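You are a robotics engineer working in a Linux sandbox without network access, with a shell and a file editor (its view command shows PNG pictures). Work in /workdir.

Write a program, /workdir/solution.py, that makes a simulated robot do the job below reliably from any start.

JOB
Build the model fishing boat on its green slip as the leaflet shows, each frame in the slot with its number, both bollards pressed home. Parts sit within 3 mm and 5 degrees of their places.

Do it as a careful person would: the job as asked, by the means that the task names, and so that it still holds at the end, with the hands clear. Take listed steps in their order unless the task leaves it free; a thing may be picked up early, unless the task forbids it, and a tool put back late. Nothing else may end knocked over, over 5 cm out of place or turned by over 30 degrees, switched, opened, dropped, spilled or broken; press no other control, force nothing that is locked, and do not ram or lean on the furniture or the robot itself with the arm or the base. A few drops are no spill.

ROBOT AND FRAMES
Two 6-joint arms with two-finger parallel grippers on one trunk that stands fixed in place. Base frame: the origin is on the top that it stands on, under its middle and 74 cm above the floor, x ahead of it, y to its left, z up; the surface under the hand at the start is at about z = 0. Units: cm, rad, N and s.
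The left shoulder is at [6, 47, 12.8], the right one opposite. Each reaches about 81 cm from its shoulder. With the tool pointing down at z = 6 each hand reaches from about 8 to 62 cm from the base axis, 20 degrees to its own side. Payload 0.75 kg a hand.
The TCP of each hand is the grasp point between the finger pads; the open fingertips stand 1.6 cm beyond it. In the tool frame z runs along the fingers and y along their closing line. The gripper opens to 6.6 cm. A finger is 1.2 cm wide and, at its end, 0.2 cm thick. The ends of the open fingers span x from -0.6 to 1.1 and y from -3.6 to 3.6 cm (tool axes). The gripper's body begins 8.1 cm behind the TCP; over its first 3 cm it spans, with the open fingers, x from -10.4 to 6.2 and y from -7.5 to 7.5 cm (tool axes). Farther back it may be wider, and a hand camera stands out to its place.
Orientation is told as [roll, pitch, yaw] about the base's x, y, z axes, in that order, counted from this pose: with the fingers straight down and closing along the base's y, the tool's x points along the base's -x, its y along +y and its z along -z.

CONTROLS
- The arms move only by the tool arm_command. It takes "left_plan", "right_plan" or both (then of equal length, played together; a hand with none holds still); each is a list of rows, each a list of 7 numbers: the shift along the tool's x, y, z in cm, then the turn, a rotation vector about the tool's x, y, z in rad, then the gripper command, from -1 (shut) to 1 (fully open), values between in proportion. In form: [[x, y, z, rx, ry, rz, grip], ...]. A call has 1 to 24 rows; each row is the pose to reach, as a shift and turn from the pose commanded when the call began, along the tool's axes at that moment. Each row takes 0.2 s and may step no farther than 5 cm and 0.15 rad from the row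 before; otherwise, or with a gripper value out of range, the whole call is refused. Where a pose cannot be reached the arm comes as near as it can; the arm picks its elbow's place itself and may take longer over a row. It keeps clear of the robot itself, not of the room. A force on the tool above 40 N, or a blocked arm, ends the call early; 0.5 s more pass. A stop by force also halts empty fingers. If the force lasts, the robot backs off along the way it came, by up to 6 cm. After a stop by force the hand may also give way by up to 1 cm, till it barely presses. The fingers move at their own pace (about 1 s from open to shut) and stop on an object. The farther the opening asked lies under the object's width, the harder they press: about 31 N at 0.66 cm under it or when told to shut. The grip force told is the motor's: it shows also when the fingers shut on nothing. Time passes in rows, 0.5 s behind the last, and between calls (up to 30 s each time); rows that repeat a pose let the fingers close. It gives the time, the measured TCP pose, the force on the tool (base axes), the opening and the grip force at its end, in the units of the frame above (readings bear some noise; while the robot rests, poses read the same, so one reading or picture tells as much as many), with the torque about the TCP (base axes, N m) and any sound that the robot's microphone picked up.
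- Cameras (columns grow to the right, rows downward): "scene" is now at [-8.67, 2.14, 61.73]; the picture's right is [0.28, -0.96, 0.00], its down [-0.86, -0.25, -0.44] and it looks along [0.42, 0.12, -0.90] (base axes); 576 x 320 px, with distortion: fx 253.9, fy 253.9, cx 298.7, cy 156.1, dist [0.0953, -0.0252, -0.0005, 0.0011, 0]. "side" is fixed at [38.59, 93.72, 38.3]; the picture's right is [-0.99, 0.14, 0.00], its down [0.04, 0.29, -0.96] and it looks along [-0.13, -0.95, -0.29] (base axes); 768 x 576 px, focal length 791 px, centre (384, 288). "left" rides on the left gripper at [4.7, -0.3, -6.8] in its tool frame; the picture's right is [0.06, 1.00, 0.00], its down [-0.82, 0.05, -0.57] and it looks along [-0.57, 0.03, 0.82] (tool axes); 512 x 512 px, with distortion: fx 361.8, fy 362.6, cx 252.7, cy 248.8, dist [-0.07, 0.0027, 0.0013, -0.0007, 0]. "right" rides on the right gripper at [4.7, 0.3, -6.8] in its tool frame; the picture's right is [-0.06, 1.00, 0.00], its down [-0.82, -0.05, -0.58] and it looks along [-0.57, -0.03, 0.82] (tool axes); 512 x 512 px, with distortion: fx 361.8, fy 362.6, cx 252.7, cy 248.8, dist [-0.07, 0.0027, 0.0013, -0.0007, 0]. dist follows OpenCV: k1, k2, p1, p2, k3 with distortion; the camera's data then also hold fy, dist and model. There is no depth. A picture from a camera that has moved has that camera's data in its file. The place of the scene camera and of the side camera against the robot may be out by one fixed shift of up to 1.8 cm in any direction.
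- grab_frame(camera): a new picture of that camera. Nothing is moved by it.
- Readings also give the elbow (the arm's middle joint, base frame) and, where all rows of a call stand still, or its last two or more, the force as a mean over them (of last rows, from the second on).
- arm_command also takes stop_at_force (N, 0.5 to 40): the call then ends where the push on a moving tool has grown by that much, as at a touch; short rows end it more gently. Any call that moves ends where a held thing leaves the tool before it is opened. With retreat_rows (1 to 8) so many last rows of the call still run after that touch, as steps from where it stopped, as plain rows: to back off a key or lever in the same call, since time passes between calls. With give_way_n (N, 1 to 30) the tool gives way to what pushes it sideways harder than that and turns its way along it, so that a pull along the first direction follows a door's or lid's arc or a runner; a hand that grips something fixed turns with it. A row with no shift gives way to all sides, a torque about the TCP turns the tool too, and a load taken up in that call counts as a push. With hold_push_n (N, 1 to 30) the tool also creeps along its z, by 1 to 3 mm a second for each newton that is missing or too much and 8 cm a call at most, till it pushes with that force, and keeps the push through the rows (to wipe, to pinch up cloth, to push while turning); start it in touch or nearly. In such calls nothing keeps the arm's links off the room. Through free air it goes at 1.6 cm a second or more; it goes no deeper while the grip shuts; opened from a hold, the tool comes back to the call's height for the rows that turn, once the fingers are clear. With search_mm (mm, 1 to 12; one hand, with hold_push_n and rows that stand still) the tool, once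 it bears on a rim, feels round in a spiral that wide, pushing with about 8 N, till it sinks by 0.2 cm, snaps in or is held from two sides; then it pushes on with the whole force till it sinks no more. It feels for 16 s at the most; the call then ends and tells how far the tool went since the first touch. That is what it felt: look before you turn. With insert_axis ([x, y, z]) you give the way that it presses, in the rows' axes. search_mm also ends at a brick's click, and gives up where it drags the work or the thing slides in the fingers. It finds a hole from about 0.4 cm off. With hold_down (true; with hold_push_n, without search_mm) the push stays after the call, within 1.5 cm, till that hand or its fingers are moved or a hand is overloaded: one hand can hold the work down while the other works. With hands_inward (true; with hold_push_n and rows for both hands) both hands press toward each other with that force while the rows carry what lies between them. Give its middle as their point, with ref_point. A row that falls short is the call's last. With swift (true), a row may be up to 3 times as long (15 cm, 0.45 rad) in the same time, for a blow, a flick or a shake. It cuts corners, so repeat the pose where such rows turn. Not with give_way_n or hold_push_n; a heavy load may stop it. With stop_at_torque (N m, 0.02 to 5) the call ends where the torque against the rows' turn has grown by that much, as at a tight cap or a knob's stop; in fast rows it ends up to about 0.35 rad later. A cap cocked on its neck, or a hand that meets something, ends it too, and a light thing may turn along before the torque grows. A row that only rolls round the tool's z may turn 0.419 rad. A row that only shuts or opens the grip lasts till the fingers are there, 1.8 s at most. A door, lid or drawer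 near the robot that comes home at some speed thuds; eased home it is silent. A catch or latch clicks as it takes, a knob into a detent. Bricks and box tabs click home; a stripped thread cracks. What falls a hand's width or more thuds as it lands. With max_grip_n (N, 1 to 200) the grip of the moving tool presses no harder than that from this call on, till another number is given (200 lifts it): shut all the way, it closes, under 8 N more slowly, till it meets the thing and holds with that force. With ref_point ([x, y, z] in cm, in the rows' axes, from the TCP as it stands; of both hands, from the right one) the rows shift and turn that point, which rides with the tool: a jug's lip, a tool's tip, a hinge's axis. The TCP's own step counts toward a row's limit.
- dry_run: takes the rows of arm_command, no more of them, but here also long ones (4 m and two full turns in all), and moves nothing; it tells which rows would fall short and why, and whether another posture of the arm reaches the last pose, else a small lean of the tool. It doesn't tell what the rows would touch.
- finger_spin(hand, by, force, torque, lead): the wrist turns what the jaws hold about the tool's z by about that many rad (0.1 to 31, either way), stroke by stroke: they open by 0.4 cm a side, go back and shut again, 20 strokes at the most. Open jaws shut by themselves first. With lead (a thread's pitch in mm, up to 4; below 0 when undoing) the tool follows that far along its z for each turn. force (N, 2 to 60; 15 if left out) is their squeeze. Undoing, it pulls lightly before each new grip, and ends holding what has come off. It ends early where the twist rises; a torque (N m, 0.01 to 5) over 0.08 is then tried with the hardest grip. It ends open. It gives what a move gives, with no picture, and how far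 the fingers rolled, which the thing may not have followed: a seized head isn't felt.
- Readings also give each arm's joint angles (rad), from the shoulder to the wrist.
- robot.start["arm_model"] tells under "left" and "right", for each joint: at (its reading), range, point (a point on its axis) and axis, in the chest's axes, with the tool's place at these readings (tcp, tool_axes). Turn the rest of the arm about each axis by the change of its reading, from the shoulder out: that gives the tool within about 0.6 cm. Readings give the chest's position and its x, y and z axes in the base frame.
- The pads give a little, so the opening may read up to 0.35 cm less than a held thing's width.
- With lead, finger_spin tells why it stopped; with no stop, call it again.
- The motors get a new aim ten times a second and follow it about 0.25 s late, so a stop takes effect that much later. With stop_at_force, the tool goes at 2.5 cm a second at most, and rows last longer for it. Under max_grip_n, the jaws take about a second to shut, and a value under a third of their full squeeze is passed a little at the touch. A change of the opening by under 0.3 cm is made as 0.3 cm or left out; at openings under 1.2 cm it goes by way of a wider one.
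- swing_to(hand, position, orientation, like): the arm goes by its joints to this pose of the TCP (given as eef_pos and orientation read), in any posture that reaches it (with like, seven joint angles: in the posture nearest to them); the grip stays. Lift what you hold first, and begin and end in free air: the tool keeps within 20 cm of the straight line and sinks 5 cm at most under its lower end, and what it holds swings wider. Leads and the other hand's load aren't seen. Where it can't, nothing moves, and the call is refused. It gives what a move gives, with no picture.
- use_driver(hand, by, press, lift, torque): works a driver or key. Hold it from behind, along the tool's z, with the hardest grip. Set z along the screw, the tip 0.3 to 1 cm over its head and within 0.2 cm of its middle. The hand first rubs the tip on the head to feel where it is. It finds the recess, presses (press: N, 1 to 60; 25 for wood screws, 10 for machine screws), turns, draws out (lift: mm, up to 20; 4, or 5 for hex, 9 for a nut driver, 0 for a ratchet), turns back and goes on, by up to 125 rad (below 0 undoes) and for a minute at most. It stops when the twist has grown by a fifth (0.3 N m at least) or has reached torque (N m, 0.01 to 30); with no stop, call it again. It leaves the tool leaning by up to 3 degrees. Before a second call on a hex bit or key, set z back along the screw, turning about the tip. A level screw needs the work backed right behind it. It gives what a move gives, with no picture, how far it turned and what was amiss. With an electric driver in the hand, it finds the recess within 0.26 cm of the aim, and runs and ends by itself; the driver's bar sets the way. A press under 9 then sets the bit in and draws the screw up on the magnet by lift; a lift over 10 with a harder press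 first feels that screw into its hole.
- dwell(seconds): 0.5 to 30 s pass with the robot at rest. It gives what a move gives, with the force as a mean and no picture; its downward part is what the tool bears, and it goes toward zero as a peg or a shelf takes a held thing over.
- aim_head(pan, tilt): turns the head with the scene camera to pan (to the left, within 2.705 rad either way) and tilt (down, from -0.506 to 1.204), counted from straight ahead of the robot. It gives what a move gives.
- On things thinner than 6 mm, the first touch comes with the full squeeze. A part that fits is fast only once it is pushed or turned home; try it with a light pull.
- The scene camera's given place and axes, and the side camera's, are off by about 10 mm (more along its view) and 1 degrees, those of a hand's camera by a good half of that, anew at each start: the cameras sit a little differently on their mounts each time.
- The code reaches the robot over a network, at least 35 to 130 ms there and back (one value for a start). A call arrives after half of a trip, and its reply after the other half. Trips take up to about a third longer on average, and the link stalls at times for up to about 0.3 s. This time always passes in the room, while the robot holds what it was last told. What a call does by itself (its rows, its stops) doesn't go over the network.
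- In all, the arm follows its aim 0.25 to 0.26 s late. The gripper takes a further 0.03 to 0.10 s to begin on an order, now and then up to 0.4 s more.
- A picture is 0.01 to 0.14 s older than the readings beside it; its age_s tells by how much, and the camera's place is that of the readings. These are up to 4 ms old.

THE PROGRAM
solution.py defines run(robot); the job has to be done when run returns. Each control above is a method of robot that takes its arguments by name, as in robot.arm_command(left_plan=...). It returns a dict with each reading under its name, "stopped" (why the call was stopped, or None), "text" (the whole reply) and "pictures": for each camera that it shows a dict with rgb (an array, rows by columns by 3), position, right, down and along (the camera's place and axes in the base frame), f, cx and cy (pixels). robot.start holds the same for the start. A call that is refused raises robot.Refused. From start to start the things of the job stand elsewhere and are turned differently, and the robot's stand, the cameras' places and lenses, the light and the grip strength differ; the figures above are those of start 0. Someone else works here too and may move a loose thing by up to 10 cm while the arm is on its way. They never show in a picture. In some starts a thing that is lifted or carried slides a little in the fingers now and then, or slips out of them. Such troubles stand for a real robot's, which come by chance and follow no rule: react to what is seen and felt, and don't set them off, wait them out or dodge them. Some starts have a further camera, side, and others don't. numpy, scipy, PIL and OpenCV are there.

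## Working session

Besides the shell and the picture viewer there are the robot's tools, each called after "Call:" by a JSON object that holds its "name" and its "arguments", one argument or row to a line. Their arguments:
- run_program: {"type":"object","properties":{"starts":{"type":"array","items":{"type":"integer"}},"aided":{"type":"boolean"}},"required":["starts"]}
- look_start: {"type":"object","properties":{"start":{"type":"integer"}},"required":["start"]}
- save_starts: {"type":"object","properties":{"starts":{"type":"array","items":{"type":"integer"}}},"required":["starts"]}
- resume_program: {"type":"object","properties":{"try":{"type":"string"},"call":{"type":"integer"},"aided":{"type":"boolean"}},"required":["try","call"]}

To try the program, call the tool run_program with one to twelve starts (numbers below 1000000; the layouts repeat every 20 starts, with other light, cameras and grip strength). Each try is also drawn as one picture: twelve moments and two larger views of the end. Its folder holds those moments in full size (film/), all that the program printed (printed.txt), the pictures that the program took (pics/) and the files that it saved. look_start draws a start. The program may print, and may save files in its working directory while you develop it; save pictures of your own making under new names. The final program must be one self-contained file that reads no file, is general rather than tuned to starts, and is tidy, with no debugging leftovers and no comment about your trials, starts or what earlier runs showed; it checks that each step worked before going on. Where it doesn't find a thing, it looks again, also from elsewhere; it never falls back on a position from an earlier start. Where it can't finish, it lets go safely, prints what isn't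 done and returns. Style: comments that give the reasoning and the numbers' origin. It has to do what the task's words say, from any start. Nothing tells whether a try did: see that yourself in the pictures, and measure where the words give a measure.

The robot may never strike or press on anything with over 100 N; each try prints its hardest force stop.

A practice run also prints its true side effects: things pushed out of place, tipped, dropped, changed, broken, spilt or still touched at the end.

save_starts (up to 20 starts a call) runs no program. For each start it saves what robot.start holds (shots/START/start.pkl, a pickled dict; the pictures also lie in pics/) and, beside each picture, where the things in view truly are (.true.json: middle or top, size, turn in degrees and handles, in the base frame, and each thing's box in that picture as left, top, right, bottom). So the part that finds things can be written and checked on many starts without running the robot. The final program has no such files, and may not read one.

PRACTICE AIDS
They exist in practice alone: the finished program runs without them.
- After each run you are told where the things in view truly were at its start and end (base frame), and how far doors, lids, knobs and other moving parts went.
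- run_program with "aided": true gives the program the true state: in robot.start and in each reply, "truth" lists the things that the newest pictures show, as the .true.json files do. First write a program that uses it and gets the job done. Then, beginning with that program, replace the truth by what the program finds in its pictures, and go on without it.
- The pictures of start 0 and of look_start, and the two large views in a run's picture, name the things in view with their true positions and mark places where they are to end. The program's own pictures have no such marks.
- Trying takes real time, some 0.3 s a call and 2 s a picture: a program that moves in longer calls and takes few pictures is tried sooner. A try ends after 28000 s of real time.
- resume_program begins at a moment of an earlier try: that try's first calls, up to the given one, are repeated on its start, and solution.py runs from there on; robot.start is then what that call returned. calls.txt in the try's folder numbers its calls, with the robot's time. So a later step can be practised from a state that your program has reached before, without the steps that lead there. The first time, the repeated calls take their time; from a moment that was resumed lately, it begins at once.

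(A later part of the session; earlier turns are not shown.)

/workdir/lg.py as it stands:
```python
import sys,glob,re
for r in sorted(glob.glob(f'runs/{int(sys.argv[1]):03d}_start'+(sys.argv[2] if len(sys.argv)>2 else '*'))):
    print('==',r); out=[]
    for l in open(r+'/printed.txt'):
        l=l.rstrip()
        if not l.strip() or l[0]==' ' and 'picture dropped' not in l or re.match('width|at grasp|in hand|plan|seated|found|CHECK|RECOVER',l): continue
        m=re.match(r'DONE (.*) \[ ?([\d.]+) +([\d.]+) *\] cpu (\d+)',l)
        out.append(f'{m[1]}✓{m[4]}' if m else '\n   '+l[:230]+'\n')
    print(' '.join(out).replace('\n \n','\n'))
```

Call:
{"name": "run_program", "arguments": {
  "starts": [121,122,123,125,126,128,129,130,132,135,138,139]
}}

```text
start 121: the program ran to its end; ended at 2038 s after 1161 calls; force stops 0; side effects: none; picture: runs/038_start121/film.png
truly, at the start (base frame, cm): boat keel middle [51.3, -5.1, 5.4], turned -90.0 degrees; red dot frame middle [30.7, 28.5, 3.5], turned 0.0 degrees; orange dot frame middle [46.3, 28.5, 3.5], turned 0.0 degrees; yellow dot frame middle [35.9, 28.5, 3.5], turned 0.0 degrees; green dot frame middle [51.5, 28.5, 3.5], turned 0.0 degrees; blue dot frame middle [41.1, 28.5, 3.5], turned 0.0 degrees; purple dot frame middle [25.5, 28.5, 3.5], turned 0.0 degrees; deck stringer middle [40.5, 15.8, 2.2], turned 0.0 degrees; deck stringer middle [40.5, 19.4, 2.2], turned 0.0 degrees; boat deck middle [41.7, -5.0, 2.7], turned -90.0 degrees; white wheelhouse middle [36.7, -38.8, 3.0], turned -14.0 degrees; wheelhouse roof middle [49.5, -39.6, 2.1], turned -105.0 degrees; hatch cover middle [49.2, -28.6, 1.5], turned 146.0 degrees; boat funnel middle [52.9, -46.9, 3.8], turned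 30.0 degrees; tall mast middle [30.0, -27.5, 7.2], turned -90.0 degrees; short mast middle [30.0, -32.5, 5.4], turned -90.0 degrees
truly, at the end (base frame, cm): boat keel middle [28.0, -5.2, 7.6], turned -90.0 degrees; red dot frame middle [28.0, 5.9, 8.1], turned -91.0 degrees; orange dot frame middle [28.0, 1.5, 8.1], turned 89.0 degrees; yellow dot frame middle [28.0, -2.9, 8.1], turned -91.0 degrees; green dot frame middle [28.0, -7.3, 8.1], turned 88.0 degrees; blue dot frame middle [28.0, -11.7, 8.1], turned -91.0 degrees; purple dot frame middle [28.0, -16.1, 8.1], turned -90.0 degrees; deck stringer middle [25.4, -2.8, 10.3], turned -90.0 degrees; deck stringer middle [30.6, -3.0, 10.3], turned -90.0 degrees; boat deck middle [28.0, -5.1, 11.6], turned -90.0 degrees; white wheelhouse middle [28.0, 0.3, 13.2], turned 90.0 degrees; wheelhouse roof middle [28.0, 0.4, 15.2], turned -90.0 degrees; hatch cover middle [28.0, -9.6, 12.3], turned 90.0 degrees; boat funnel middle [28.0, -4.9, 14.0], turned -170.0 degrees; tall mast middle [28.0, -14.3, 17.4], turned 131.0 degrees; short mast middle [28.0, 5.7, 15.6], turned 60.0 degrees

start 122: the program ran to its end; ended at 2365 s after 1315 calls; force stops 0; side effects: none; picture: runs/038_start122/film.png
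truly, at the start (base frame, cm): boat keel middle [51.3, -5.1, 5.4], turned -90.0 degrees; red dot frame middle [30.7, 28.5, 3.5], turned 0.0 degrees; orange dot frame middle [46.3, 28.5, 3.5], turned 0.0 degrees; yellow dot frame middle [35.9, 28.5, 3.5], turned 0.0 degrees; green dot frame middle [51.5, 28.5, 3.5], turned 0.0 degrees; blue dot frame middle [41.1, 28.5, 3.5], turned 0.0 degrees; purple dot frame middle [25.5, 28.5, 3.5], turned 0.0 degrees; deck stringer middle [40.5, 15.8, 2.2], turned 0.0 degrees; deck stringer middle [40.5, 19.4, 2.2], turned 0.0 degrees; boat deck middle [41.7, -5.0, 2.7], turned -90.0 degrees; white wheelhouse middle [46.8, -27.2, 3.0], turned 0.0 degrees; wheelhouse roof middle [43.9, -48.4, 1.2], turned -11.0 degrees; hatch cover middle [34.7, -32.8, 1.5], turned 83.0 degrees; boat funnel middle [52.5, -40.7, 3.8], turned 44.0 degrees; tall mast middle [30.0, -27.5, 7.2], turned -90.0 degrees; short mast middle [30.0, -32.5, 5.4], turned -90.0 degrees
truly, at the end (base frame, cm): boat keel middle [28.0, -5.0, 7.6], turned -90.0 degrees; red dot frame middle [28.0, 6.0, 8.1], turned -90.0 degrees; orange dot frame middle [28.0, 1.7, 8.1], turned 90.0 degrees; yellow dot frame middle [28.0, -2.7, 8.1], turned -90.0 degrees; green dot frame middle [28.0, -7.1, 8.1], turned 90.0 degrees; blue dot frame middle [28.0, -11.5, 8.1], turned -90.0 degrees; purple dot frame middle [28.0, -15.9, 8.1], turned -90.0 degrees; deck stringer middle [25.4, -2.6, 10.3], turned -90.0 degrees; deck stringer middle [30.6, -2.6, 10.3], turned -90.0 degrees; boat deck middle [28.0, -4.9, 11.6], turned -90.0 degrees; white wheelhouse middle [28.0, 0.5, 13.2], turned 90.0 degrees; wheelhouse roof middle [28.0, 0.5, 15.2], turned 90.0 degrees;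 hatch cover middle [28.0, -9.5, 12.3], turned 90.0 degrees; boat funnel middle [28.0, -4.7, 14.0], turned 178.0 degrees; tall mast middle [28.0, -14.1, 17.4], turned 120.0 degrees; short mast middle [28.0, 5.9, 15.6], turned 60.0 degrees

start 123: the program ran to its end; ended at 1878 s after 1040 calls; force stops 0; side effects: none; picture: runs/038_start123/film.png
truly, at the start (base frame, cm): boat keel middle [46.3, -10.1, 5.4], turned -90.0 degrees; red dot frame middle [25.7, 23.5, 3.5], turned 0.0 degrees; orange dot frame middle [41.3, 23.5, 3.5], turned 0.0 degrees; yellow dot frame middle [30.9, 23.5, 3.5], turned 0.0 degrees; green dot frame middle [46.5, 23.5, 3.5], turned 0.0 degrees; blue dot frame middle [36.1, 23.5, 3.5], turned 0.0 degrees; purple dot frame middle [20.5, 23.5, 3.5], turned 0.0 degrees; deck stringer middle [35.5, 10.8, 2.2], turned 0.0 degrees; deck stringer middle [35.5, 14.4, 2.2], turned 0.0 degrees; boat deck middle [36.7, -10.0, 2.7], turned -90.0 degrees; white wheelhouse middle [43.5, -34.5, 3.0], turned -90.0 degrees; wheelhouse roof middle [41.3, -49.7, 1.5], turned 90.0 degrees; hatch cover middle [31.3, -39.3, 1.5], turned 171.0 degrees; boat funnel middle [30.3, -47.1, 3.8], turned 175.0 degrees; tall mast middle [25.0, -32.5, 7.2], turned -90.0 degrees; short mast middle [25.0, -37.5, 5.4], turned -90.0 degrees
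truly, at the end (base frame, cm): boat keel middle [23.1, -10.1, 7.6], turned -90.0 degrees; red dot frame middle [23.1, 1.0, 8.1], turned -90.0 degrees; orange dot frame middle [23.1, -3.4, 8.1], turned 90.0 degrees; yellow dot frame middle [23.1, -7.8, 8.1], turned 90.0 degrees; green dot frame middle [23.1, -12.1, 8.1], turned -90.0 degrees; blue dot frame middle [23.1, -16.5, 8.1], turned -90.0 degrees; purple dot frame middle [23.1, -20.9, 8.1], turned -90.0 degrees; deck stringer middle [20.5, -7.8, 10.3], turned -90.0 degrees; deck stringer middle [25.7, -7.7, 10.3], turned -90.0 degrees; boat deck middle [23.1, -9.9, 11.6], turned -90.0 degrees; white wheelhouse middle [23.1, -4.5, 13.2], turned -90.0 degrees; wheelhouse roof middle [23.0, -4.5, 15.2], turned -90.0 degrees; hatch cover middle [23.1, -14.5, 12.3], turned 90.0 degrees; boat funnel middle [23.1, -9.7, 14.0], turned -95.0 degrees; tall mast middle [23.1, -19.1, 17.4], turned -127.0 degrees; short mast middle [23.1, 0.9, 15.6], turned -179.0 degrees

start 125: the program ran to its end; ended at 1820 s after 997 calls; force stops 0; side effects: none; picture: runs/038_start125/film.png
truly, at the start (base frame, cm): boat keel middle [46.3, -0.1, 5.4], turned -90.0 degrees; red dot frame middle [25.7, 33.5, 3.5], turned 0.0 degrees; orange dot frame middle [41.3, 33.5, 3.5], turned 0.0 degrees; yellow dot frame middle [30.9, 33.5, 3.5], turned 0.0 degrees; green dot frame middle [46.5, 33.5, 3.5], turned 0.0 degrees; blue dot frame middle [36.1, 33.5, 3.5], turned 0.0 degrees; purple dot frame middle [20.5, 33.5, 3.5], turned 0.0 degrees; deck stringer middle [35.5, 20.8, 2.2], turned 0.0 degrees; deck stringer middle [35.5, 24.4, 2.2], turned 0.0 degrees; boat deck middle [36.7, 0.0, 2.7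], turned -90.0 degrees; white wheelhouse middle [45.0, -22.7, 3.0], turned -99.0 degrees; wheelhouse roof middle [48.4, -39.5, 1.5], turned 132.0 degrees; hatch cover middle [34.5, -27.7, 1.8], turned 140.0 degrees; boat funnel middle [28.4, -37.5, 3.8], turned -1.0 degrees; tall mast middle [25.0, -22.5, 7.2], turned -90.0 degrees; short mast middle [25.0, -27.5, 5.4], turned -90.0 degrees
truly, at the end (base frame, cm): boat keel middle [22.9, 0.3, 7.6], turned -90.0 degrees; red dot frame middle [23.0, 11.4, 8.1], turned -91.0 degrees; orange dot frame middle [23.0, 7.0, 8.1], turned -91.0 degrees; yellow dot frame middle [22.9, 2.6, 8.1], turned -91.0 degrees; green dot frame middle [22.9, -1.8, 8.1], turned 90.0 degrees; blue dot frame middle [22.9, -6.2, 8.1], turned -90.0 degrees; purple dot frame middle [22.9, -10.6, 8.1], turned 90.0 degrees; deck stringer middle [20.4, 2.6, 10.3], turned -90.0 degrees; deck stringer middle [25.5, 2.5, 10.3], turned -90.0 degrees; boat deck middle [23.0, 0.4, 11.6], turned -90.0 degrees; white wheelhouse middle [23.0, 5.9, 13.2], turned -90.0 degrees; wheelhouse roof middle [23.0, 5.9, 15.2], turned -90.0 degrees; hatch cover middle [22.9, -4.1, 12.3], turned 90.0 degrees; boat funnel middle [23.0, 0.6, 14.0], turned -63.0 degrees; tall mast middle [23.0, -8.8, 17.4], turned 139.0 degrees; short mast middle [23.0, 11.2, 15.6], turned -147.0 degrees

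start 126: the program ran to its end; ended at 1779 s after 986 calls; force stops 0; side effects: none; picture: runs/038_start126/film.png
truly, at the start (base frame, cm): boat keel middle [51.3, -5.1, 5.4], turned -90.0 degrees; red dot frame middle [30.7, 28.5, 3.5], turned 0.0 degrees; orange dot frame middle [46.3, 28.5, 3.5], turned 0.0 degrees; yellow dot frame middle [35.9, 28.5, 3.5], turned 0.0 degrees; green dot frame middle [51.5, 28.5, 3.5], turned 0.0 degrees; blue dot frame middle [41.1, 28.5, 3.5], turned 0.0 degrees; purple dot frame middle [25.5, 28.5, 3.5], turned 0.0 degrees; deck stringer middle [40.5, 15.8, 2.2], turned 0.0 degrees; deck stringer middle [40.5, 19.4, 2.2], turned 0.0 degrees; boat deck middle [41.7, -5.0, 2.7], turned -90.0 degrees; white wheelhouse middle [50.3, -27.9, 3.0], turned -143.0 degrees; wheelhouse roof middle [54.1, -47.8, 1.3], turned 77.0 degrees; hatch cover middle [37.0, -32.4, 1.5], turned -113.0 degrees; boat funnel middle [35.9, -43.3, 3.8], turned 0.0 degrees; tall mast middle [30.0, -27.5, 7.2], turned -90.0 degrees; short mast middle [30.0, -32.5, 5.4], turned -90.0 degrees
truly, at the end (base frame, cm): boat keel middle [28.0, -4.8, 7.6], turned -90.0 degrees; red dot frame middle [28.0, 6.3, 8.1], turned -91.0 degrees; orange dot frame middle [28.0, 1.9, 8.1], turned 89.0 degrees; yellow dot frame middle [28.0, -2.4, 8.1], turned -91.0 degrees; green dot frame middle [28.0, -6.8, 8.1], turned 90.0 degrees; blue dot frame middle [27.9, -11.2, 8.1], turned -90.0 degrees; purple dot frame middle [27.9, -15.6, 8.1], turned -90.0 degrees; deck stringer middle [25.4, -2.4, 10.3], turned -90.0 degrees; deck stringer middle [30.6, -2.5, 10.3], turned -90.0 degrees; boat deck middle [28.0, -4.6, 11.6], turned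 -90.0 degrees; white wheelhouse middle [28.0, 0.8, 13.2], turned -90.0 degrees; wheelhouse roof middle [28.0, 0.8, 15.2], turned -90.0 degrees; hatch cover middle [28.0, -9.2, 12.3], turned 90.0 degrees; boat funnel middle [28.0, -4.4, 14.0], turned 167.0 degrees; tall mast middle [27.9, -13.8, 17.4], turned 133.0 degrees; short mast middle [28.0, 6.2, 15.6], turned 46.0 degrees

start 128: the program ran to its end; ended at 1862 s after 1072 calls; force stops 0; side effects: none; picture: runs/038_start128/film.png
truly, at the start (base frame, cm): boat keel middle [51.3, 4.9, 5.4], turned -90.0 degrees; red dot frame middle [30.7, 38.5, 3.5], turned 0.0 degrees; orange dot frame middle [46.3, 38.5, 3.5], turned 0.0 degrees; yellow dot frame middle [35.9, 38.5, 3.5], turned 0.0 degrees; green dot frame middle [51.5, 38.5, 3.5], turned 0.0 degrees; blue dot frame middle [41.1, 38.5, 3.5], turned 0.0 degrees; purple dot frame middle [25.5, 38.5, 3.5], turned 0.0 degrees; deck stringer middle [40.5, 25.8, 2.2], turned 0.0 degrees; deck stringer middle [40.5, 29.4, 2.2], turned 0.0 degrees; boat deck middle [41.7, 5.0, 2.7], turned -90.0 degrees; white wheelhouse middle [48.5, -19.5, 3.0], turned -90.0 degrees; wheelhouse roof middle [39.0, -20.6, 2.1], turned -27.0 degrees; hatch cover middle [35.4, -35.5, 1.5], turned 113.0 degrees; boat funnel middle [42.7, -40.7, 1.0], turned -176.0 degrees; tall mast middle [30.0, -17.5, 7.2], turned -90.0 degrees; short mast middle [30.0, -22.5, 5.4], turned -90.0 degrees
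truly, at the end (base frame, cm): boat keel middle [28.0, 4.9, 7.6], turned -90.0 degrees; red dot frame middle [28.0, 16.0, 8.1], turned -91.0 degrees; orange dot frame middle [28.0, 11.6, 8.1], turned 90.0 degrees; yellow dot frame middle [28.0, 7.2, 8.1], turned -91.0 degrees; green dot frame middle [28.0, 2.8, 8.1], turned 90.0 degrees; blue dot frame middle [28.0, -1.6, 8.1], turned -90.0 degrees; purple dot frame middle [28.0, -5.9, 8.1], turned 89.0 degrees; deck stringer middle [25.4, 7.3, 10.3], turned -90.0 degrees; deck stringer middle [30.6, 7.1, 10.3], turned -90.0 degrees; boat deck middle [28.0, 5.1, 11.6], turned -90.0 degrees; white wheelhouse middle [28.0, 10.5, 13.2], turned -90.0 degrees; wheelhouse roof middle [28.0, 10.5, 15.2], turned -90.0 degrees; hatch cover middle [28.0, 0.5, 12.3], turned -90.0 degrees; boat funnel middle [28.0, 5.2, 14.0], turned 15.0 degrees; tall mast middle [28.0, -4.1, 17.4], turned 136.0 degrees; short mast middle [28.0, 15.9, 15.6], turned -139.0 degrees

start 129: the program ran to its end; ended at 1872 s after 1013 calls; force stops 0; side effects: none; picture: runs/038_start129/film.png
truly, at the start (base frame, cm): boat keel middle [51.3, -5.1, 5.4], turned -90.0 degrees; red dot frame middle [30.7, 28.5, 3.5], turned 0.0 degrees; orange dot frame middle [46.3, 28.5, 3.5], turned 0.0 degrees; yellow dot frame middle [35.9, 28.5, 3.5], turned 0.0 degrees; green dot frame middle [51.5, 28.5, 3.5], turned 0.0 degrees; blue dot frame middle [41.1, 28.5, 3.5], turned 0.0 degrees; purple dot frame middle [25.5, 28.5, 3.5], turned 0.0 degrees; deck stringer middle [40.5, 15.8, 2.2], turned 0.0 degrees; deck stringer middle [40.5, 19.4, 2.2], turned 0.0 degrees; boat deck middle [41.7, -5.0, 2.7], turned -90.0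 degrees; white wheelhouse middle [37.9, -43.1, 3.0], turned -6.0 degrees; wheelhouse roof middle [47.7, -45.7, 1.5], turned 76.0 degrees; hatch cover middle [49.1, -32.4, 1.5], turned 31.0 degrees; boat funnel middle [42.2, -37.7, 3.8], turned 74.0 degrees; tall mast middle [30.0, -27.5, 7.2], turned -90.0 degrees; short mast middle [30.0, -32.5, 5.4], turned -90.0 degrees
truly, at the end (base frame, cm): boat keel middle [27.9, -5.5, 7.6], turned -90.0 degrees; red dot frame middle [27.9, 5.6, 8.1], turned -90.0 degrees; orange dot frame middle [27.9, 1.2, 8.1], turned 90.0 degrees; yellow dot frame middle [27.9, -3.2, 8.1], turned 90.0 degrees; green dot frame middle [27.9, -7.6, 8.1], turned 90.0 degrees; blue dot frame middle [27.9, -11.9, 8.1], turned -90.0 degrees; purple dot frame middle [27.9, -16.3, 8.1], turned -91.0 degrees; deck stringer middle [25.3, -3.2, 10.3], turned -90.0 degrees; deck stringer middle [30.5, -3.1, 10.3], turned -90.0 degrees; boat deck middle [27.9, -5.3, 11.6], turned -90.0 degrees; white wheelhouse middle [27.8, 0.1, 13.2], turned -90.0 degrees; wheelhouse roof middle [27.8, 0.1, 15.2], turned -90.0 degrees; hatch cover middle [27.8, -9.9, 12.3], turned 90.0 degrees; boat funnel middle [27.9, -5.2, 14.0], turned -133.0 degrees; tall mast middle [27.8, -14.5, 17.4], turned 179.0 degrees; short mast middle [27.9, 5.5, 15.6], turned -165.0 degrees

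start 130: the program ran to its end; ended at 2018 s after 1159 calls; force stops 0; side effects: none; picture: runs/038_start130/film.png
truly, at the start (base frame, cm): boat keel middle [51.3, -5.1, 5.4], turned -90.0 degrees; red dot frame middle [30.7, 28.5, 3.5], turned 0.0 degrees; orange dot frame middle [46.3, 28.5, 3.5], turned 0.0 degrees; yellow dot frame middle [35.9, 28.5, 3.5], turned 0.0 degrees; green dot frame middle [51.5, 28.5, 3.5], turned 0.0 degrees; blue dot frame middle [41.1, 28.5, 3.5], turned 0.0 degrees; purple dot frame middle [25.5, 28.5, 3.5], turned 0.0 degrees; deck stringer middle [40.5, 15.8, 2.2], turned 0.0 degrees; deck stringer middle [40.5, 19.4, 2.2], turned 0.0 degrees; boat deck middle [41.7, -5.0, 2.7], turned -90.0 degrees; white wheelhouse middle [39.5, -46.1, 3.0], turned 144.0 degrees; wheelhouse roof middle [50.8, -44.8, 1.5], turned 154.0 degrees; hatch cover middle [37.6, -32.7, 1.5], turned 2.0 degrees; boat funnel middle [49.4, -27.3, 3.8], turned 134.0 degrees; tall mast middle [30.0, -27.5, 7.2], turned -90.0 degrees; short mast middle [30.0, -32.5, 5.4], turned -90.0 degrees
truly, at the end (base frame, cm): boat keel middle [28.0, -5.1, 7.6], turned -90.0 degrees; red dot frame middle [28.0, 6.0, 8.1], turned -90.0 degrees; orange dot frame middle [28.0, 1.6, 8.1], turned 89.0 degrees; yellow dot frame middle [28.0, -2.8, 8.1], turned -91.0 degrees; green dot frame middle [28.0, -7.2, 8.1], turned 89.0 degrees; blue dot frame middle [28.0, -11.6, 8.1], turned -90.0 degrees; purple dot frame middle [28.0, -16.0, 8.1], turned -90.0 degrees; deck stringer middle [25.4, -2.9, 10.3], turned -90.0 degrees; deck stringer middle [30.6, -2.8, 10.3], turned -90.0 degrees; boat deck middle [28.0, -5.0, 11.6], turned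 -90.0 degrees; white wheelhouse middle [27.9, 0.4, 13.2], turned -90.0 degrees; wheelhouse roof middle [27.9, 0.4, 15.2], turned -90.0 degrees; hatch cover middle [27.9, -9.6, 12.3], turned 90.0 degrees; boat funnel middle [28.0, -4.8, 14.0], turned -123.0 degrees; tall mast middle [27.9, -14.2, 17.4], turned 100.0 degrees; short mast middle [27.9, 5.8, 15.6], turned 53.0 degrees

start 132: the program ran to its end; ended at 2066 s after 1099 calls; force stops 0; side effects: none; picture: runs/038_start132/film.png
truly, at the start (base frame, cm): boat keel middle [51.3, -5.1, 5.4], turned -90.0 degrees; red dot frame middle [30.7, 28.5, 3.5], turned 0.0 degrees; orange dot frame middle [46.3, 28.5, 3.5], turned 0.0 degrees; yellow dot frame middle [35.9, 28.5, 3.5], turned 0.0 degrees; green dot frame middle [51.5, 28.5, 3.5], turned 0.0 degrees; blue dot frame middle [41.1, 28.5, 3.5], turned 0.0 degrees; purple dot frame middle [25.5, 28.5, 3.5], turned 0.0 degrees; deck stringer middle [40.5, 15.8, 2.2], turned 0.0 degrees; deck stringer middle [40.5, 19.4, 2.2], turned 0.0 degrees; boat deck middle [41.7, -5.0, 2.7], turned -90.0 degrees; white wheelhouse middle [52.1, -30.6, 3.0], turned 178.0 degrees; wheelhouse roof middle [52.7, -47.6, 1.4], turned 71.0 degrees; hatch cover middle [36.1, -45.1, 1.5], turned -81.0 degrees; boat funnel middle [33.9, -27.3, 3.8], turned 156.0 degrees; tall mast middle [30.0, -27.5, 7.2], turned -90.0 degrees; short mast middle [30.0, -32.5, 5.4], turned -90.0 degrees
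truly, at the end (base frame, cm): boat keel middle [28.1, -5.1, 7.6], turned -90.0 degrees; red dot frame middle [28.0, 6.0, 8.1], turned -92.0 degrees; orange dot frame middle [28.1, 1.6, 8.1], turned 88.0 degrees; yellow dot frame middle [28.1, -2.8, 8.1], turned -93.0 degrees; green dot frame middle [28.1, -7.2, 8.1], turned 87.0 degrees; blue dot frame middle [28.1, -11.5, 8.1], turned -91.0 degrees; purple dot frame middle [28.1, -15.9, 8.1], turned -90.0 degrees; deck stringer middle [25.5, -2.7, 10.3], turned -90.0 degrees; deck stringer middle [30.7, -2.9, 10.3], turned -90.0 degrees; boat deck middle [28.1, -4.9, 11.6], turned -90.0 degrees; white wheelhouse middle [28.0, 0.5, 13.2], turned -90.0 degrees; wheelhouse roof middle [28.0, 0.5, 15.2], turned -90.0 degrees; hatch cover middle [28.1, -9.5, 12.3], turned -90.0 degrees; boat funnel middle [28.1, -4.7, 14.0], turned 93.0 degrees; tall mast middle [28.1, -14.1, 17.4], turned 120.0 degrees; short mast middle [28.0, 5.9, 15.6], turned 57.0 degrees

start 135: the program ran to its end; ended at 2003 s after 1109 calls; force stops 0; side effects: none; picture: runs/038_start135/film.png
truly, at the start (base frame, cm): boat keel middle [46.3, 4.9, 5.4], turned -90.0 degrees; red dot frame middle [25.7, 38.5, 3.5], turned 0.0 degrees; orange dot frame middle [41.3, 38.5, 3.5], turned 0.0 degrees; yellow dot frame middle [30.9, 38.5, 3.5], turned 0.0 degrees; green dot frame middle [46.5, 38.5, 3.5], turned 0.0 degrees; blue dot frame middle [36.1, 38.5, 3.5], turned 0.0 degrees; purple dot frame middle [20.5, 38.5, 3.5], turned 0.0 degrees; deck stringer middle [35.5, 25.8, 2.2], turned 0.0 degrees; deck stringer middle [35.5, 29.4, 2.2], turned 0.0 degrees; boat deck middle [36.7, 5.0, 2.7], turned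 -90.0 degrees; white wheelhouse middle [44.5, -22.9, 3.0], turned 8.0 degrees; wheelhouse roof middle [44.4, -35.5, 1.5], turned -61.0 degrees; hatch cover middle [34.5, -19.5, 2.1], turned -90.0 degrees; boat funnel middle [32.4, -31.3, 3.8], turned -166.0 degrees; tall mast middle [25.0, -17.5, 7.2], turned -90.0 degrees; short mast middle [25.0, -22.5, 5.4], turned -90.0 degrees
truly, at the end (base frame, cm): boat keel middle [23.0, 5.7, 7.6], turned -90.0 degrees; red dot frame middle [23.0, 16.8, 8.1], turned -90.0 degrees; orange dot frame middle [23.0, 12.3, 8.1], turned -90.0 degrees; yellow dot frame middle [23.0, 8.0, 8.1], turned -90.0 degrees; green dot frame middle [23.0, 3.6, 8.1], turned -91.0 degrees; blue dot frame middle [23.0, -0.8, 8.1], turned -90.0 degrees; purple dot frame middle [23.0, -5.2, 8.1], turned -90.0 degrees; deck stringer middle [20.4, 8.0, 10.3], turned -90.0 degrees; deck stringer middle [25.6, 7.8, 10.3], turned -90.0 degrees; boat deck middle [23.0, 5.8, 11.6], turned -90.0 degrees; white wheelhouse middle [23.0, 11.2, 13.2], turned 90.0 degrees; wheelhouse roof middle [23.0, 11.1, 15.2], turned 90.0 degrees; hatch cover middle [23.0, 1.2, 12.3], turned -90.0 degrees; boat funnel middle [23.0, 5.9, 14.0], turned -15.0 degrees; tall mast middle [22.9, -3.4, 17.4], turned -126.0 degrees; short mast middle [23.0, 16.6, 15.6], turned -121.0 degrees

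start 138: the program ran to its end; ended at 1973 s after 1115 calls; force stops 0; side effects: none; picture: runs/038_start138/film.png
truly, at the start (base frame, cm): boat keel middle [46.3, -5.1, 5.4], turned -90.0 degrees; red dot frame middle [25.7, 28.5, 3.5], turned 0.0 degrees; orange dot frame middle [41.3, 28.5, 3.5], turned 0.0 degrees; yellow dot frame middle [30.9, 28.5, 3.5], turned 0.0 degrees; green dot frame middle [46.5, 28.5, 3.5], turned 0.0 degrees; blue dot frame middle [36.1, 28.5, 3.5], turned 0.0 degrees; purple dot frame middle [20.5, 28.5, 3.5], turned 0.0 degrees; deck stringer middle [35.5, 15.8, 2.2], turned 0.0 degrees; deck stringer middle [35.5, 19.4, 2.2], turned 0.0 degrees; boat deck middle [36.7, -5.0, 2.7], turned -90.0 degrees; white wheelhouse middle [46.5, -27.2, 3.0], turned 174.0 degrees; wheelhouse roof middle [30.9, -32.9, 1.8], turned 75.0 degrees; hatch cover middle [30.9, -42.7, 1.5], turned -88.0 degrees; boat funnel middle [28.9, -50.1, 1.0], turned 7.0 degrees; tall mast middle [25.0, -27.5, 7.2], turned -90.0 degrees; short mast middle [25.0, -32.5, 5.4], turned -90.0 degrees
truly, at the end (base frame, cm): boat keel middle [23.0, -5.0, 7.6], turned -90.0 degrees; red dot frame middle [23.0, 6.1, 8.1], turned -90.0 degrees; orange dot frame middle [23.0, 1.7, 8.1], turned -90.0 degrees; yellow dot frame middle [23.0, -2.7, 8.1], turned -90.0 degrees; green dot frame middle [23.0, -7.1, 8.1], turned 90.0 degrees; blue dot frame middle [23.0, -11.5, 8.1], turned -90.0 degrees; purple dot frame middle [23.0, -15.9, 8.1], turned 90.0 degrees; deck stringer middle [20.5, -2.6, 10.3], turned -90.0 degrees; deck stringer middle [25.7, -2.7, 10.3], turned -90.0 degrees; boat deck middle [23.0, -4.9, 11.6], turned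 -90.0 degrees; white wheelhouse middle [23.1, 0.6, 13.2], turned -90.0 degrees; wheelhouse roof middle [23.1, 0.6, 15.2], turned 90.0 degrees; hatch cover middle [23.0, -9.4, 12.3], turned 90.0 degrees; boat funnel middle [23.0, -4.7, 14.0], turned 163.0 degrees; tall mast middle [23.0, -14.1, 17.4], turned 136.0 degrees; short mast middle [23.0, 6.0, 15.6], turned -165.0 degrees

start 139: the program ran to its end; ended at 2002 s after 1150 calls; force stops 0; side effects: none; picture: runs/038_start139/film.png
truly, at the start (base frame, cm): boat keel middle [51.3, 4.9, 5.4], turned -90.0 degrees; red dot frame middle [30.7, 38.5, 3.5], turned 0.0 degrees; orange dot frame middle [46.3, 38.5, 3.5], turned 0.0 degrees; yellow dot frame middle [35.9, 38.5, 3.5], turned 0.0 degrees; green dot frame middle [51.5, 38.5, 3.5], turned 0.0 degrees; blue dot frame middle [41.1, 38.5, 3.5], turned 0.0 degrees; purple dot frame middle [25.5, 38.5, 3.5], turned 0.0 degrees; deck stringer middle [40.5, 25.8, 2.2], turned 0.0 degrees; deck stringer middle [40.5, 29.4, 2.2], turned 0.0 degrees; boat deck middle [44.1, 4.7, 2.7], turned -90.0 degrees; white wheelhouse middle [48.5, -19.5, 3.0], turned -90.0 degrees; wheelhouse roof middle [41.0, -17.5, 2.0], turned 7.0 degrees; hatch cover middle [41.0, -36.9, 1.5], turned -132.0 degrees; boat funnel middle [41.6, -23.4, 3.8], turned -164.0 degrees; tall mast middle [30.0, -17.5, 7.2], turned -90.0 degrees; short mast middle [30.0, -22.5, 5.4], turned -90.0 degrees
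truly, at the end (base frame, cm): boat keel middle [28.0, 4.9, 7.6], turned -90.0 degrees; red dot frame middle [28.0, 15.9, 8.1], turned -90.0 degrees; orange dot frame middle [28.0, 11.6, 8.1], turned -90.0 degrees; yellow dot frame middle [28.0, 7.2, 8.1], turned -91.0 degrees; green dot frame middle [28.0, 2.8, 8.1], turned 89.0 degrees; blue dot frame middle [28.0, -1.6, 8.1], turned -91.0 degrees; purple dot frame middle [28.0, -6.0, 8.1], turned -91.0 degrees; deck stringer middle [25.4, 7.2, 10.3], turned -90.0 degrees; deck stringer middle [30.6, 7.1, 10.3], turned -90.0 degrees; boat deck middle [28.0, 5.0, 11.6], turned -90.0 degrees; white wheelhouse middle [28.0, 10.4, 13.2], turned -90.0 degrees; wheelhouse roof middle [28.0, 10.4, 15.2], turned 90.0 degrees; hatch cover middle [28.0, 0.4, 12.3], turned -90.0 degrees; boat funnel middle [28.0, 5.2, 14.0], turned -60.0 degrees; tall mast middle [28.0, -4.2, 17.4], turned 137.0 degrees; short mast middle [28.0, 15.8, 15.6], turned -134.0 degrees
```

```bash
cd /workdir && python lg.py 38 | sed -E 's/(frame [0-9]|stringer [0-9]|keel|deck|bollard [0-9]|hatch|funnel|roof|wheelhouse|tall mast|short mast)✓[0-9]+ ?/./g' | grep -v "pass frame\|BEGUN\|review set()\|^ *$" | cut -c1-140 | tr '\n' ' ' | sed 's/== runs/\n/g; s/  */ /g'
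```

```text
/038_start121 . . ............ lay bollard 1 [ 17.6 -19.2 1.4] [0.96 0.26 0.1 ] 2.98 0.05 . lay bollard 2 [-12.3 -24.3 0.5] [1. 0. 0.1] 3.32 0.05 ... NOT DONE [] 
/038_start122 . . ............ bollard 1: it is not where it was bollard 1: it is not where it was refuted bollard 1 [ 1. -12.9 12.3] refuted bollard 1 [ 9.5 -14.6 2. ] lay bollard 1 [ 17.3 -20.6 1.4] [-0.5 -0.86 0.1 ] 4.27 0.05 . lay bollard 2 [-11.9 28.7 0.5] [1. 0. 0.1] 5.28 0.2 ... NOT DONE [] 
/038_start123 ... ...... STOP [ 1.05 -0. 1.67 0.06 1.46 1.08] [0.78 0.34 1.44 0.07 1.39 0.8 ] ['t: 909.4', "right joints allow a turn about the tool's z of: deck: the right arm stopped short: stopped in row 4 (right hand): the held thing left the tool; the commanded pose is now the measured on The deck has left the fingers. ...... bollard 2: neither hand can get at it bollard 2: neither hand can get at it ... NOT DONE [] 
/038_start125 . .............. bollard 2: it is not where it was ... NOT DONE [] 
/038_start126 refuted wheelhouse [ 22.3 -22.9 3. ] refuted wheelhouse [ 24.1 -22. 2.6] . . ........... picture dropped picture dropped ..... NOT DONE [] 
/038_start128 ............... bollard 2: it does not go down lay bollard 2 [14.5 23.1 1.4] [ 0.96 -0.26 0.1 ] 3.52 0.05 ... NOT DONE [] 
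/038_start129 . . ........ wheelhouse: it is not where it was ..... lay bollard 2 [ 14.2 -16.1 1.4] [0.96 0.26 0.1 ] 3.77 0.05 ... NOT DONE [] 
/038_start130 . . ......... hatch: it is not where it was ....... NOT DONE [] 
/038_start132 . . ............. STOP [ 0.55 -0.31 2.8 -0.61 0.41 -1.91] [ 0.65 -0.49 2.79 -0.51 0.57 -1.92] ['t: 1552.7', "right hand out of reach, approached as fa BUG Traceback (most recent call last): Refused: it found no way there; nothing moved bollard 2: it found no way there; nothing moved STOP [ 0.57 -0.33 2.79 -0.58 0.42 -1.93] [ 0.62 -0.47 2.79 -0.49 0.57 -2. ] ['t: 1598.6', "right hand out of reach, approached as fa BUG Traceback (most recent call last): Refused: it found no way there; nothing moved bollard 2: it found no way there; nothing moved STOP [ 0.56 -0.33 2.79 -0.56 0.42 -1.96] [ 0.61 -0.47 2.78 -0.48 0.57 -2.01] ['t: 1643.5', "right hand out of reach, approached as fa BUG Traceback (most recent call last): Refused: it found no way there; nothing moved bollard 2: it found no way there; nothing moved STOP [ 0.57 -0.35 2.8 -0.55 0.43 -1.96] [ 0.59 -0.48 2.79 -0.44 0.56 -2.04] ['t: 1685.4', "right hand out of reach, approached as fa BUG Traceback (most recent call last): Refused: it found no way there; nothing moved bollard 2: it found no way there; nothing moved ... NOT DONE [] 
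/038_start135 ..... frame 5: it has turned in the fingers .......... lay bollard 2 [16.6 -2.7 1.4] [1. 0. 0.1] 3.83 0.05 ... NOT DONE [] 
/038_start138 . . ........... roof: it is not where it was .. lay bollard 2 [17. 4.7 1.4] [1. 0. 0.1] 3.17 0.05 ... NOT DONE [] 
/038_start139 ............. lay roof [-11.5 -17.4 0. ] [0. 0. 1.] 1.69 0.05 .. lay bollard 2 [20.5 -9.9 1.4] [1. 0. 0.1] 3.61 0.05 bollard 2: it does not go home ... NOT DONE [] 
```

```bash
cd /workdir && ls && wc -l src/*.py && df -h /workdir | tail -1 && cat build.py
```

```text
__pycache__
base0.py
batch.py
build.py
crop.py
dfit.py
dims.json
dshow.py
dv.py
e1.py
e2.py
ed.py
f1.py
f2.py
ffit.py
final.py
fit.py
full.py
g1.py
g2.py
g3.py
hys.py
k1.py
kfit.py
lg.py
mock.py
mont.py
o
off.py
old
ortho.py
ov.py
pics
pr.py
runs
s1.py
s2.py
s3.py
sfm.py
sfm2.py
shape.py
shots
show.py
solution.py
src
src_033
src_037
st1.py
start0
t1.py
t10.py
t11.py
t12.py
t13.py
t14.py
t2.py
t3.py
t4.py
t5.py
t6.py
t7.py
t8.py
t9.py
tq.py
tr.py
v
w1.py
w2.py
w3.py
w4.py
x1.py
x2.py
zoom.py
   174 src/arm.py
   354 src/belief.py
    78 src/dev.py
   197 src/find.py
   120 src/grasp.py
   613 src/job.py
   148 src/kin.py
   171 src/kit.py
   157 src/mesh.py
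   142 src/room.py
   290 src/scout.py
   236 src/sight.py
  2680 total
/dev/vda        252G   20G   63G  24% /
"""joins src/*.py into final.py"""
import re,ast
HEAD='''"""Builds the model fishing boat on its green slip, in the leaflet's order.

The arms' readings are several degrees off, and the joints of the kit leave about half a millimetre. So the program
keeps a shape of everything on the table and fits all of them, with the errors of both arms, to each picture of the
hand cameras. One hand holds a part while the other watches it against its seat. Every grasp, seat and press is
checked by the readings and by new pictures; after a mishap the part is found again and taken in another way.

Lengths are in cm and angles in rad. A pose is a 4 x 4 matrix.
"""
import copy
from contextlib import suppress
from functools import lru_cache

import cv2
import numpy as np
from scipy.linalg import block_diag
from scipy.spatial import cKDTree
from scipy.spatial.distance import cdist
from scipy.spatial.transform import Rotation as Rot
'''
out=[HEAD.rstrip('\n')]
for name in 'kin mesh kit sight belief find room arm grasp scout job'.split():
    s=open(f'src/{name}.py').read()
    s=re.sub(r'^def (fmt|whence)\(.*?\n\n\n','',s,flags=re.S|re.M)
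    lines=[l for l in s.split('\n') if not re.match(r'(from \S+ import|import |debug = |\s*debug\()',l)]
    out.append('\n'.join(lines).strip('\n'))
s=out[0]+'\n\n'+'\n\n\n'.join(out[1:])+'\n'
assert 'debug' not in s and 'fmt' not in s
ast.parse(s); open('final.py','w').write(s)
print(len(s.split('\n')),'lines; longest',max(map(len,s.split('\n'))), 'over 120:',sum(len(l)>120 for l in s.split('\n')))
```

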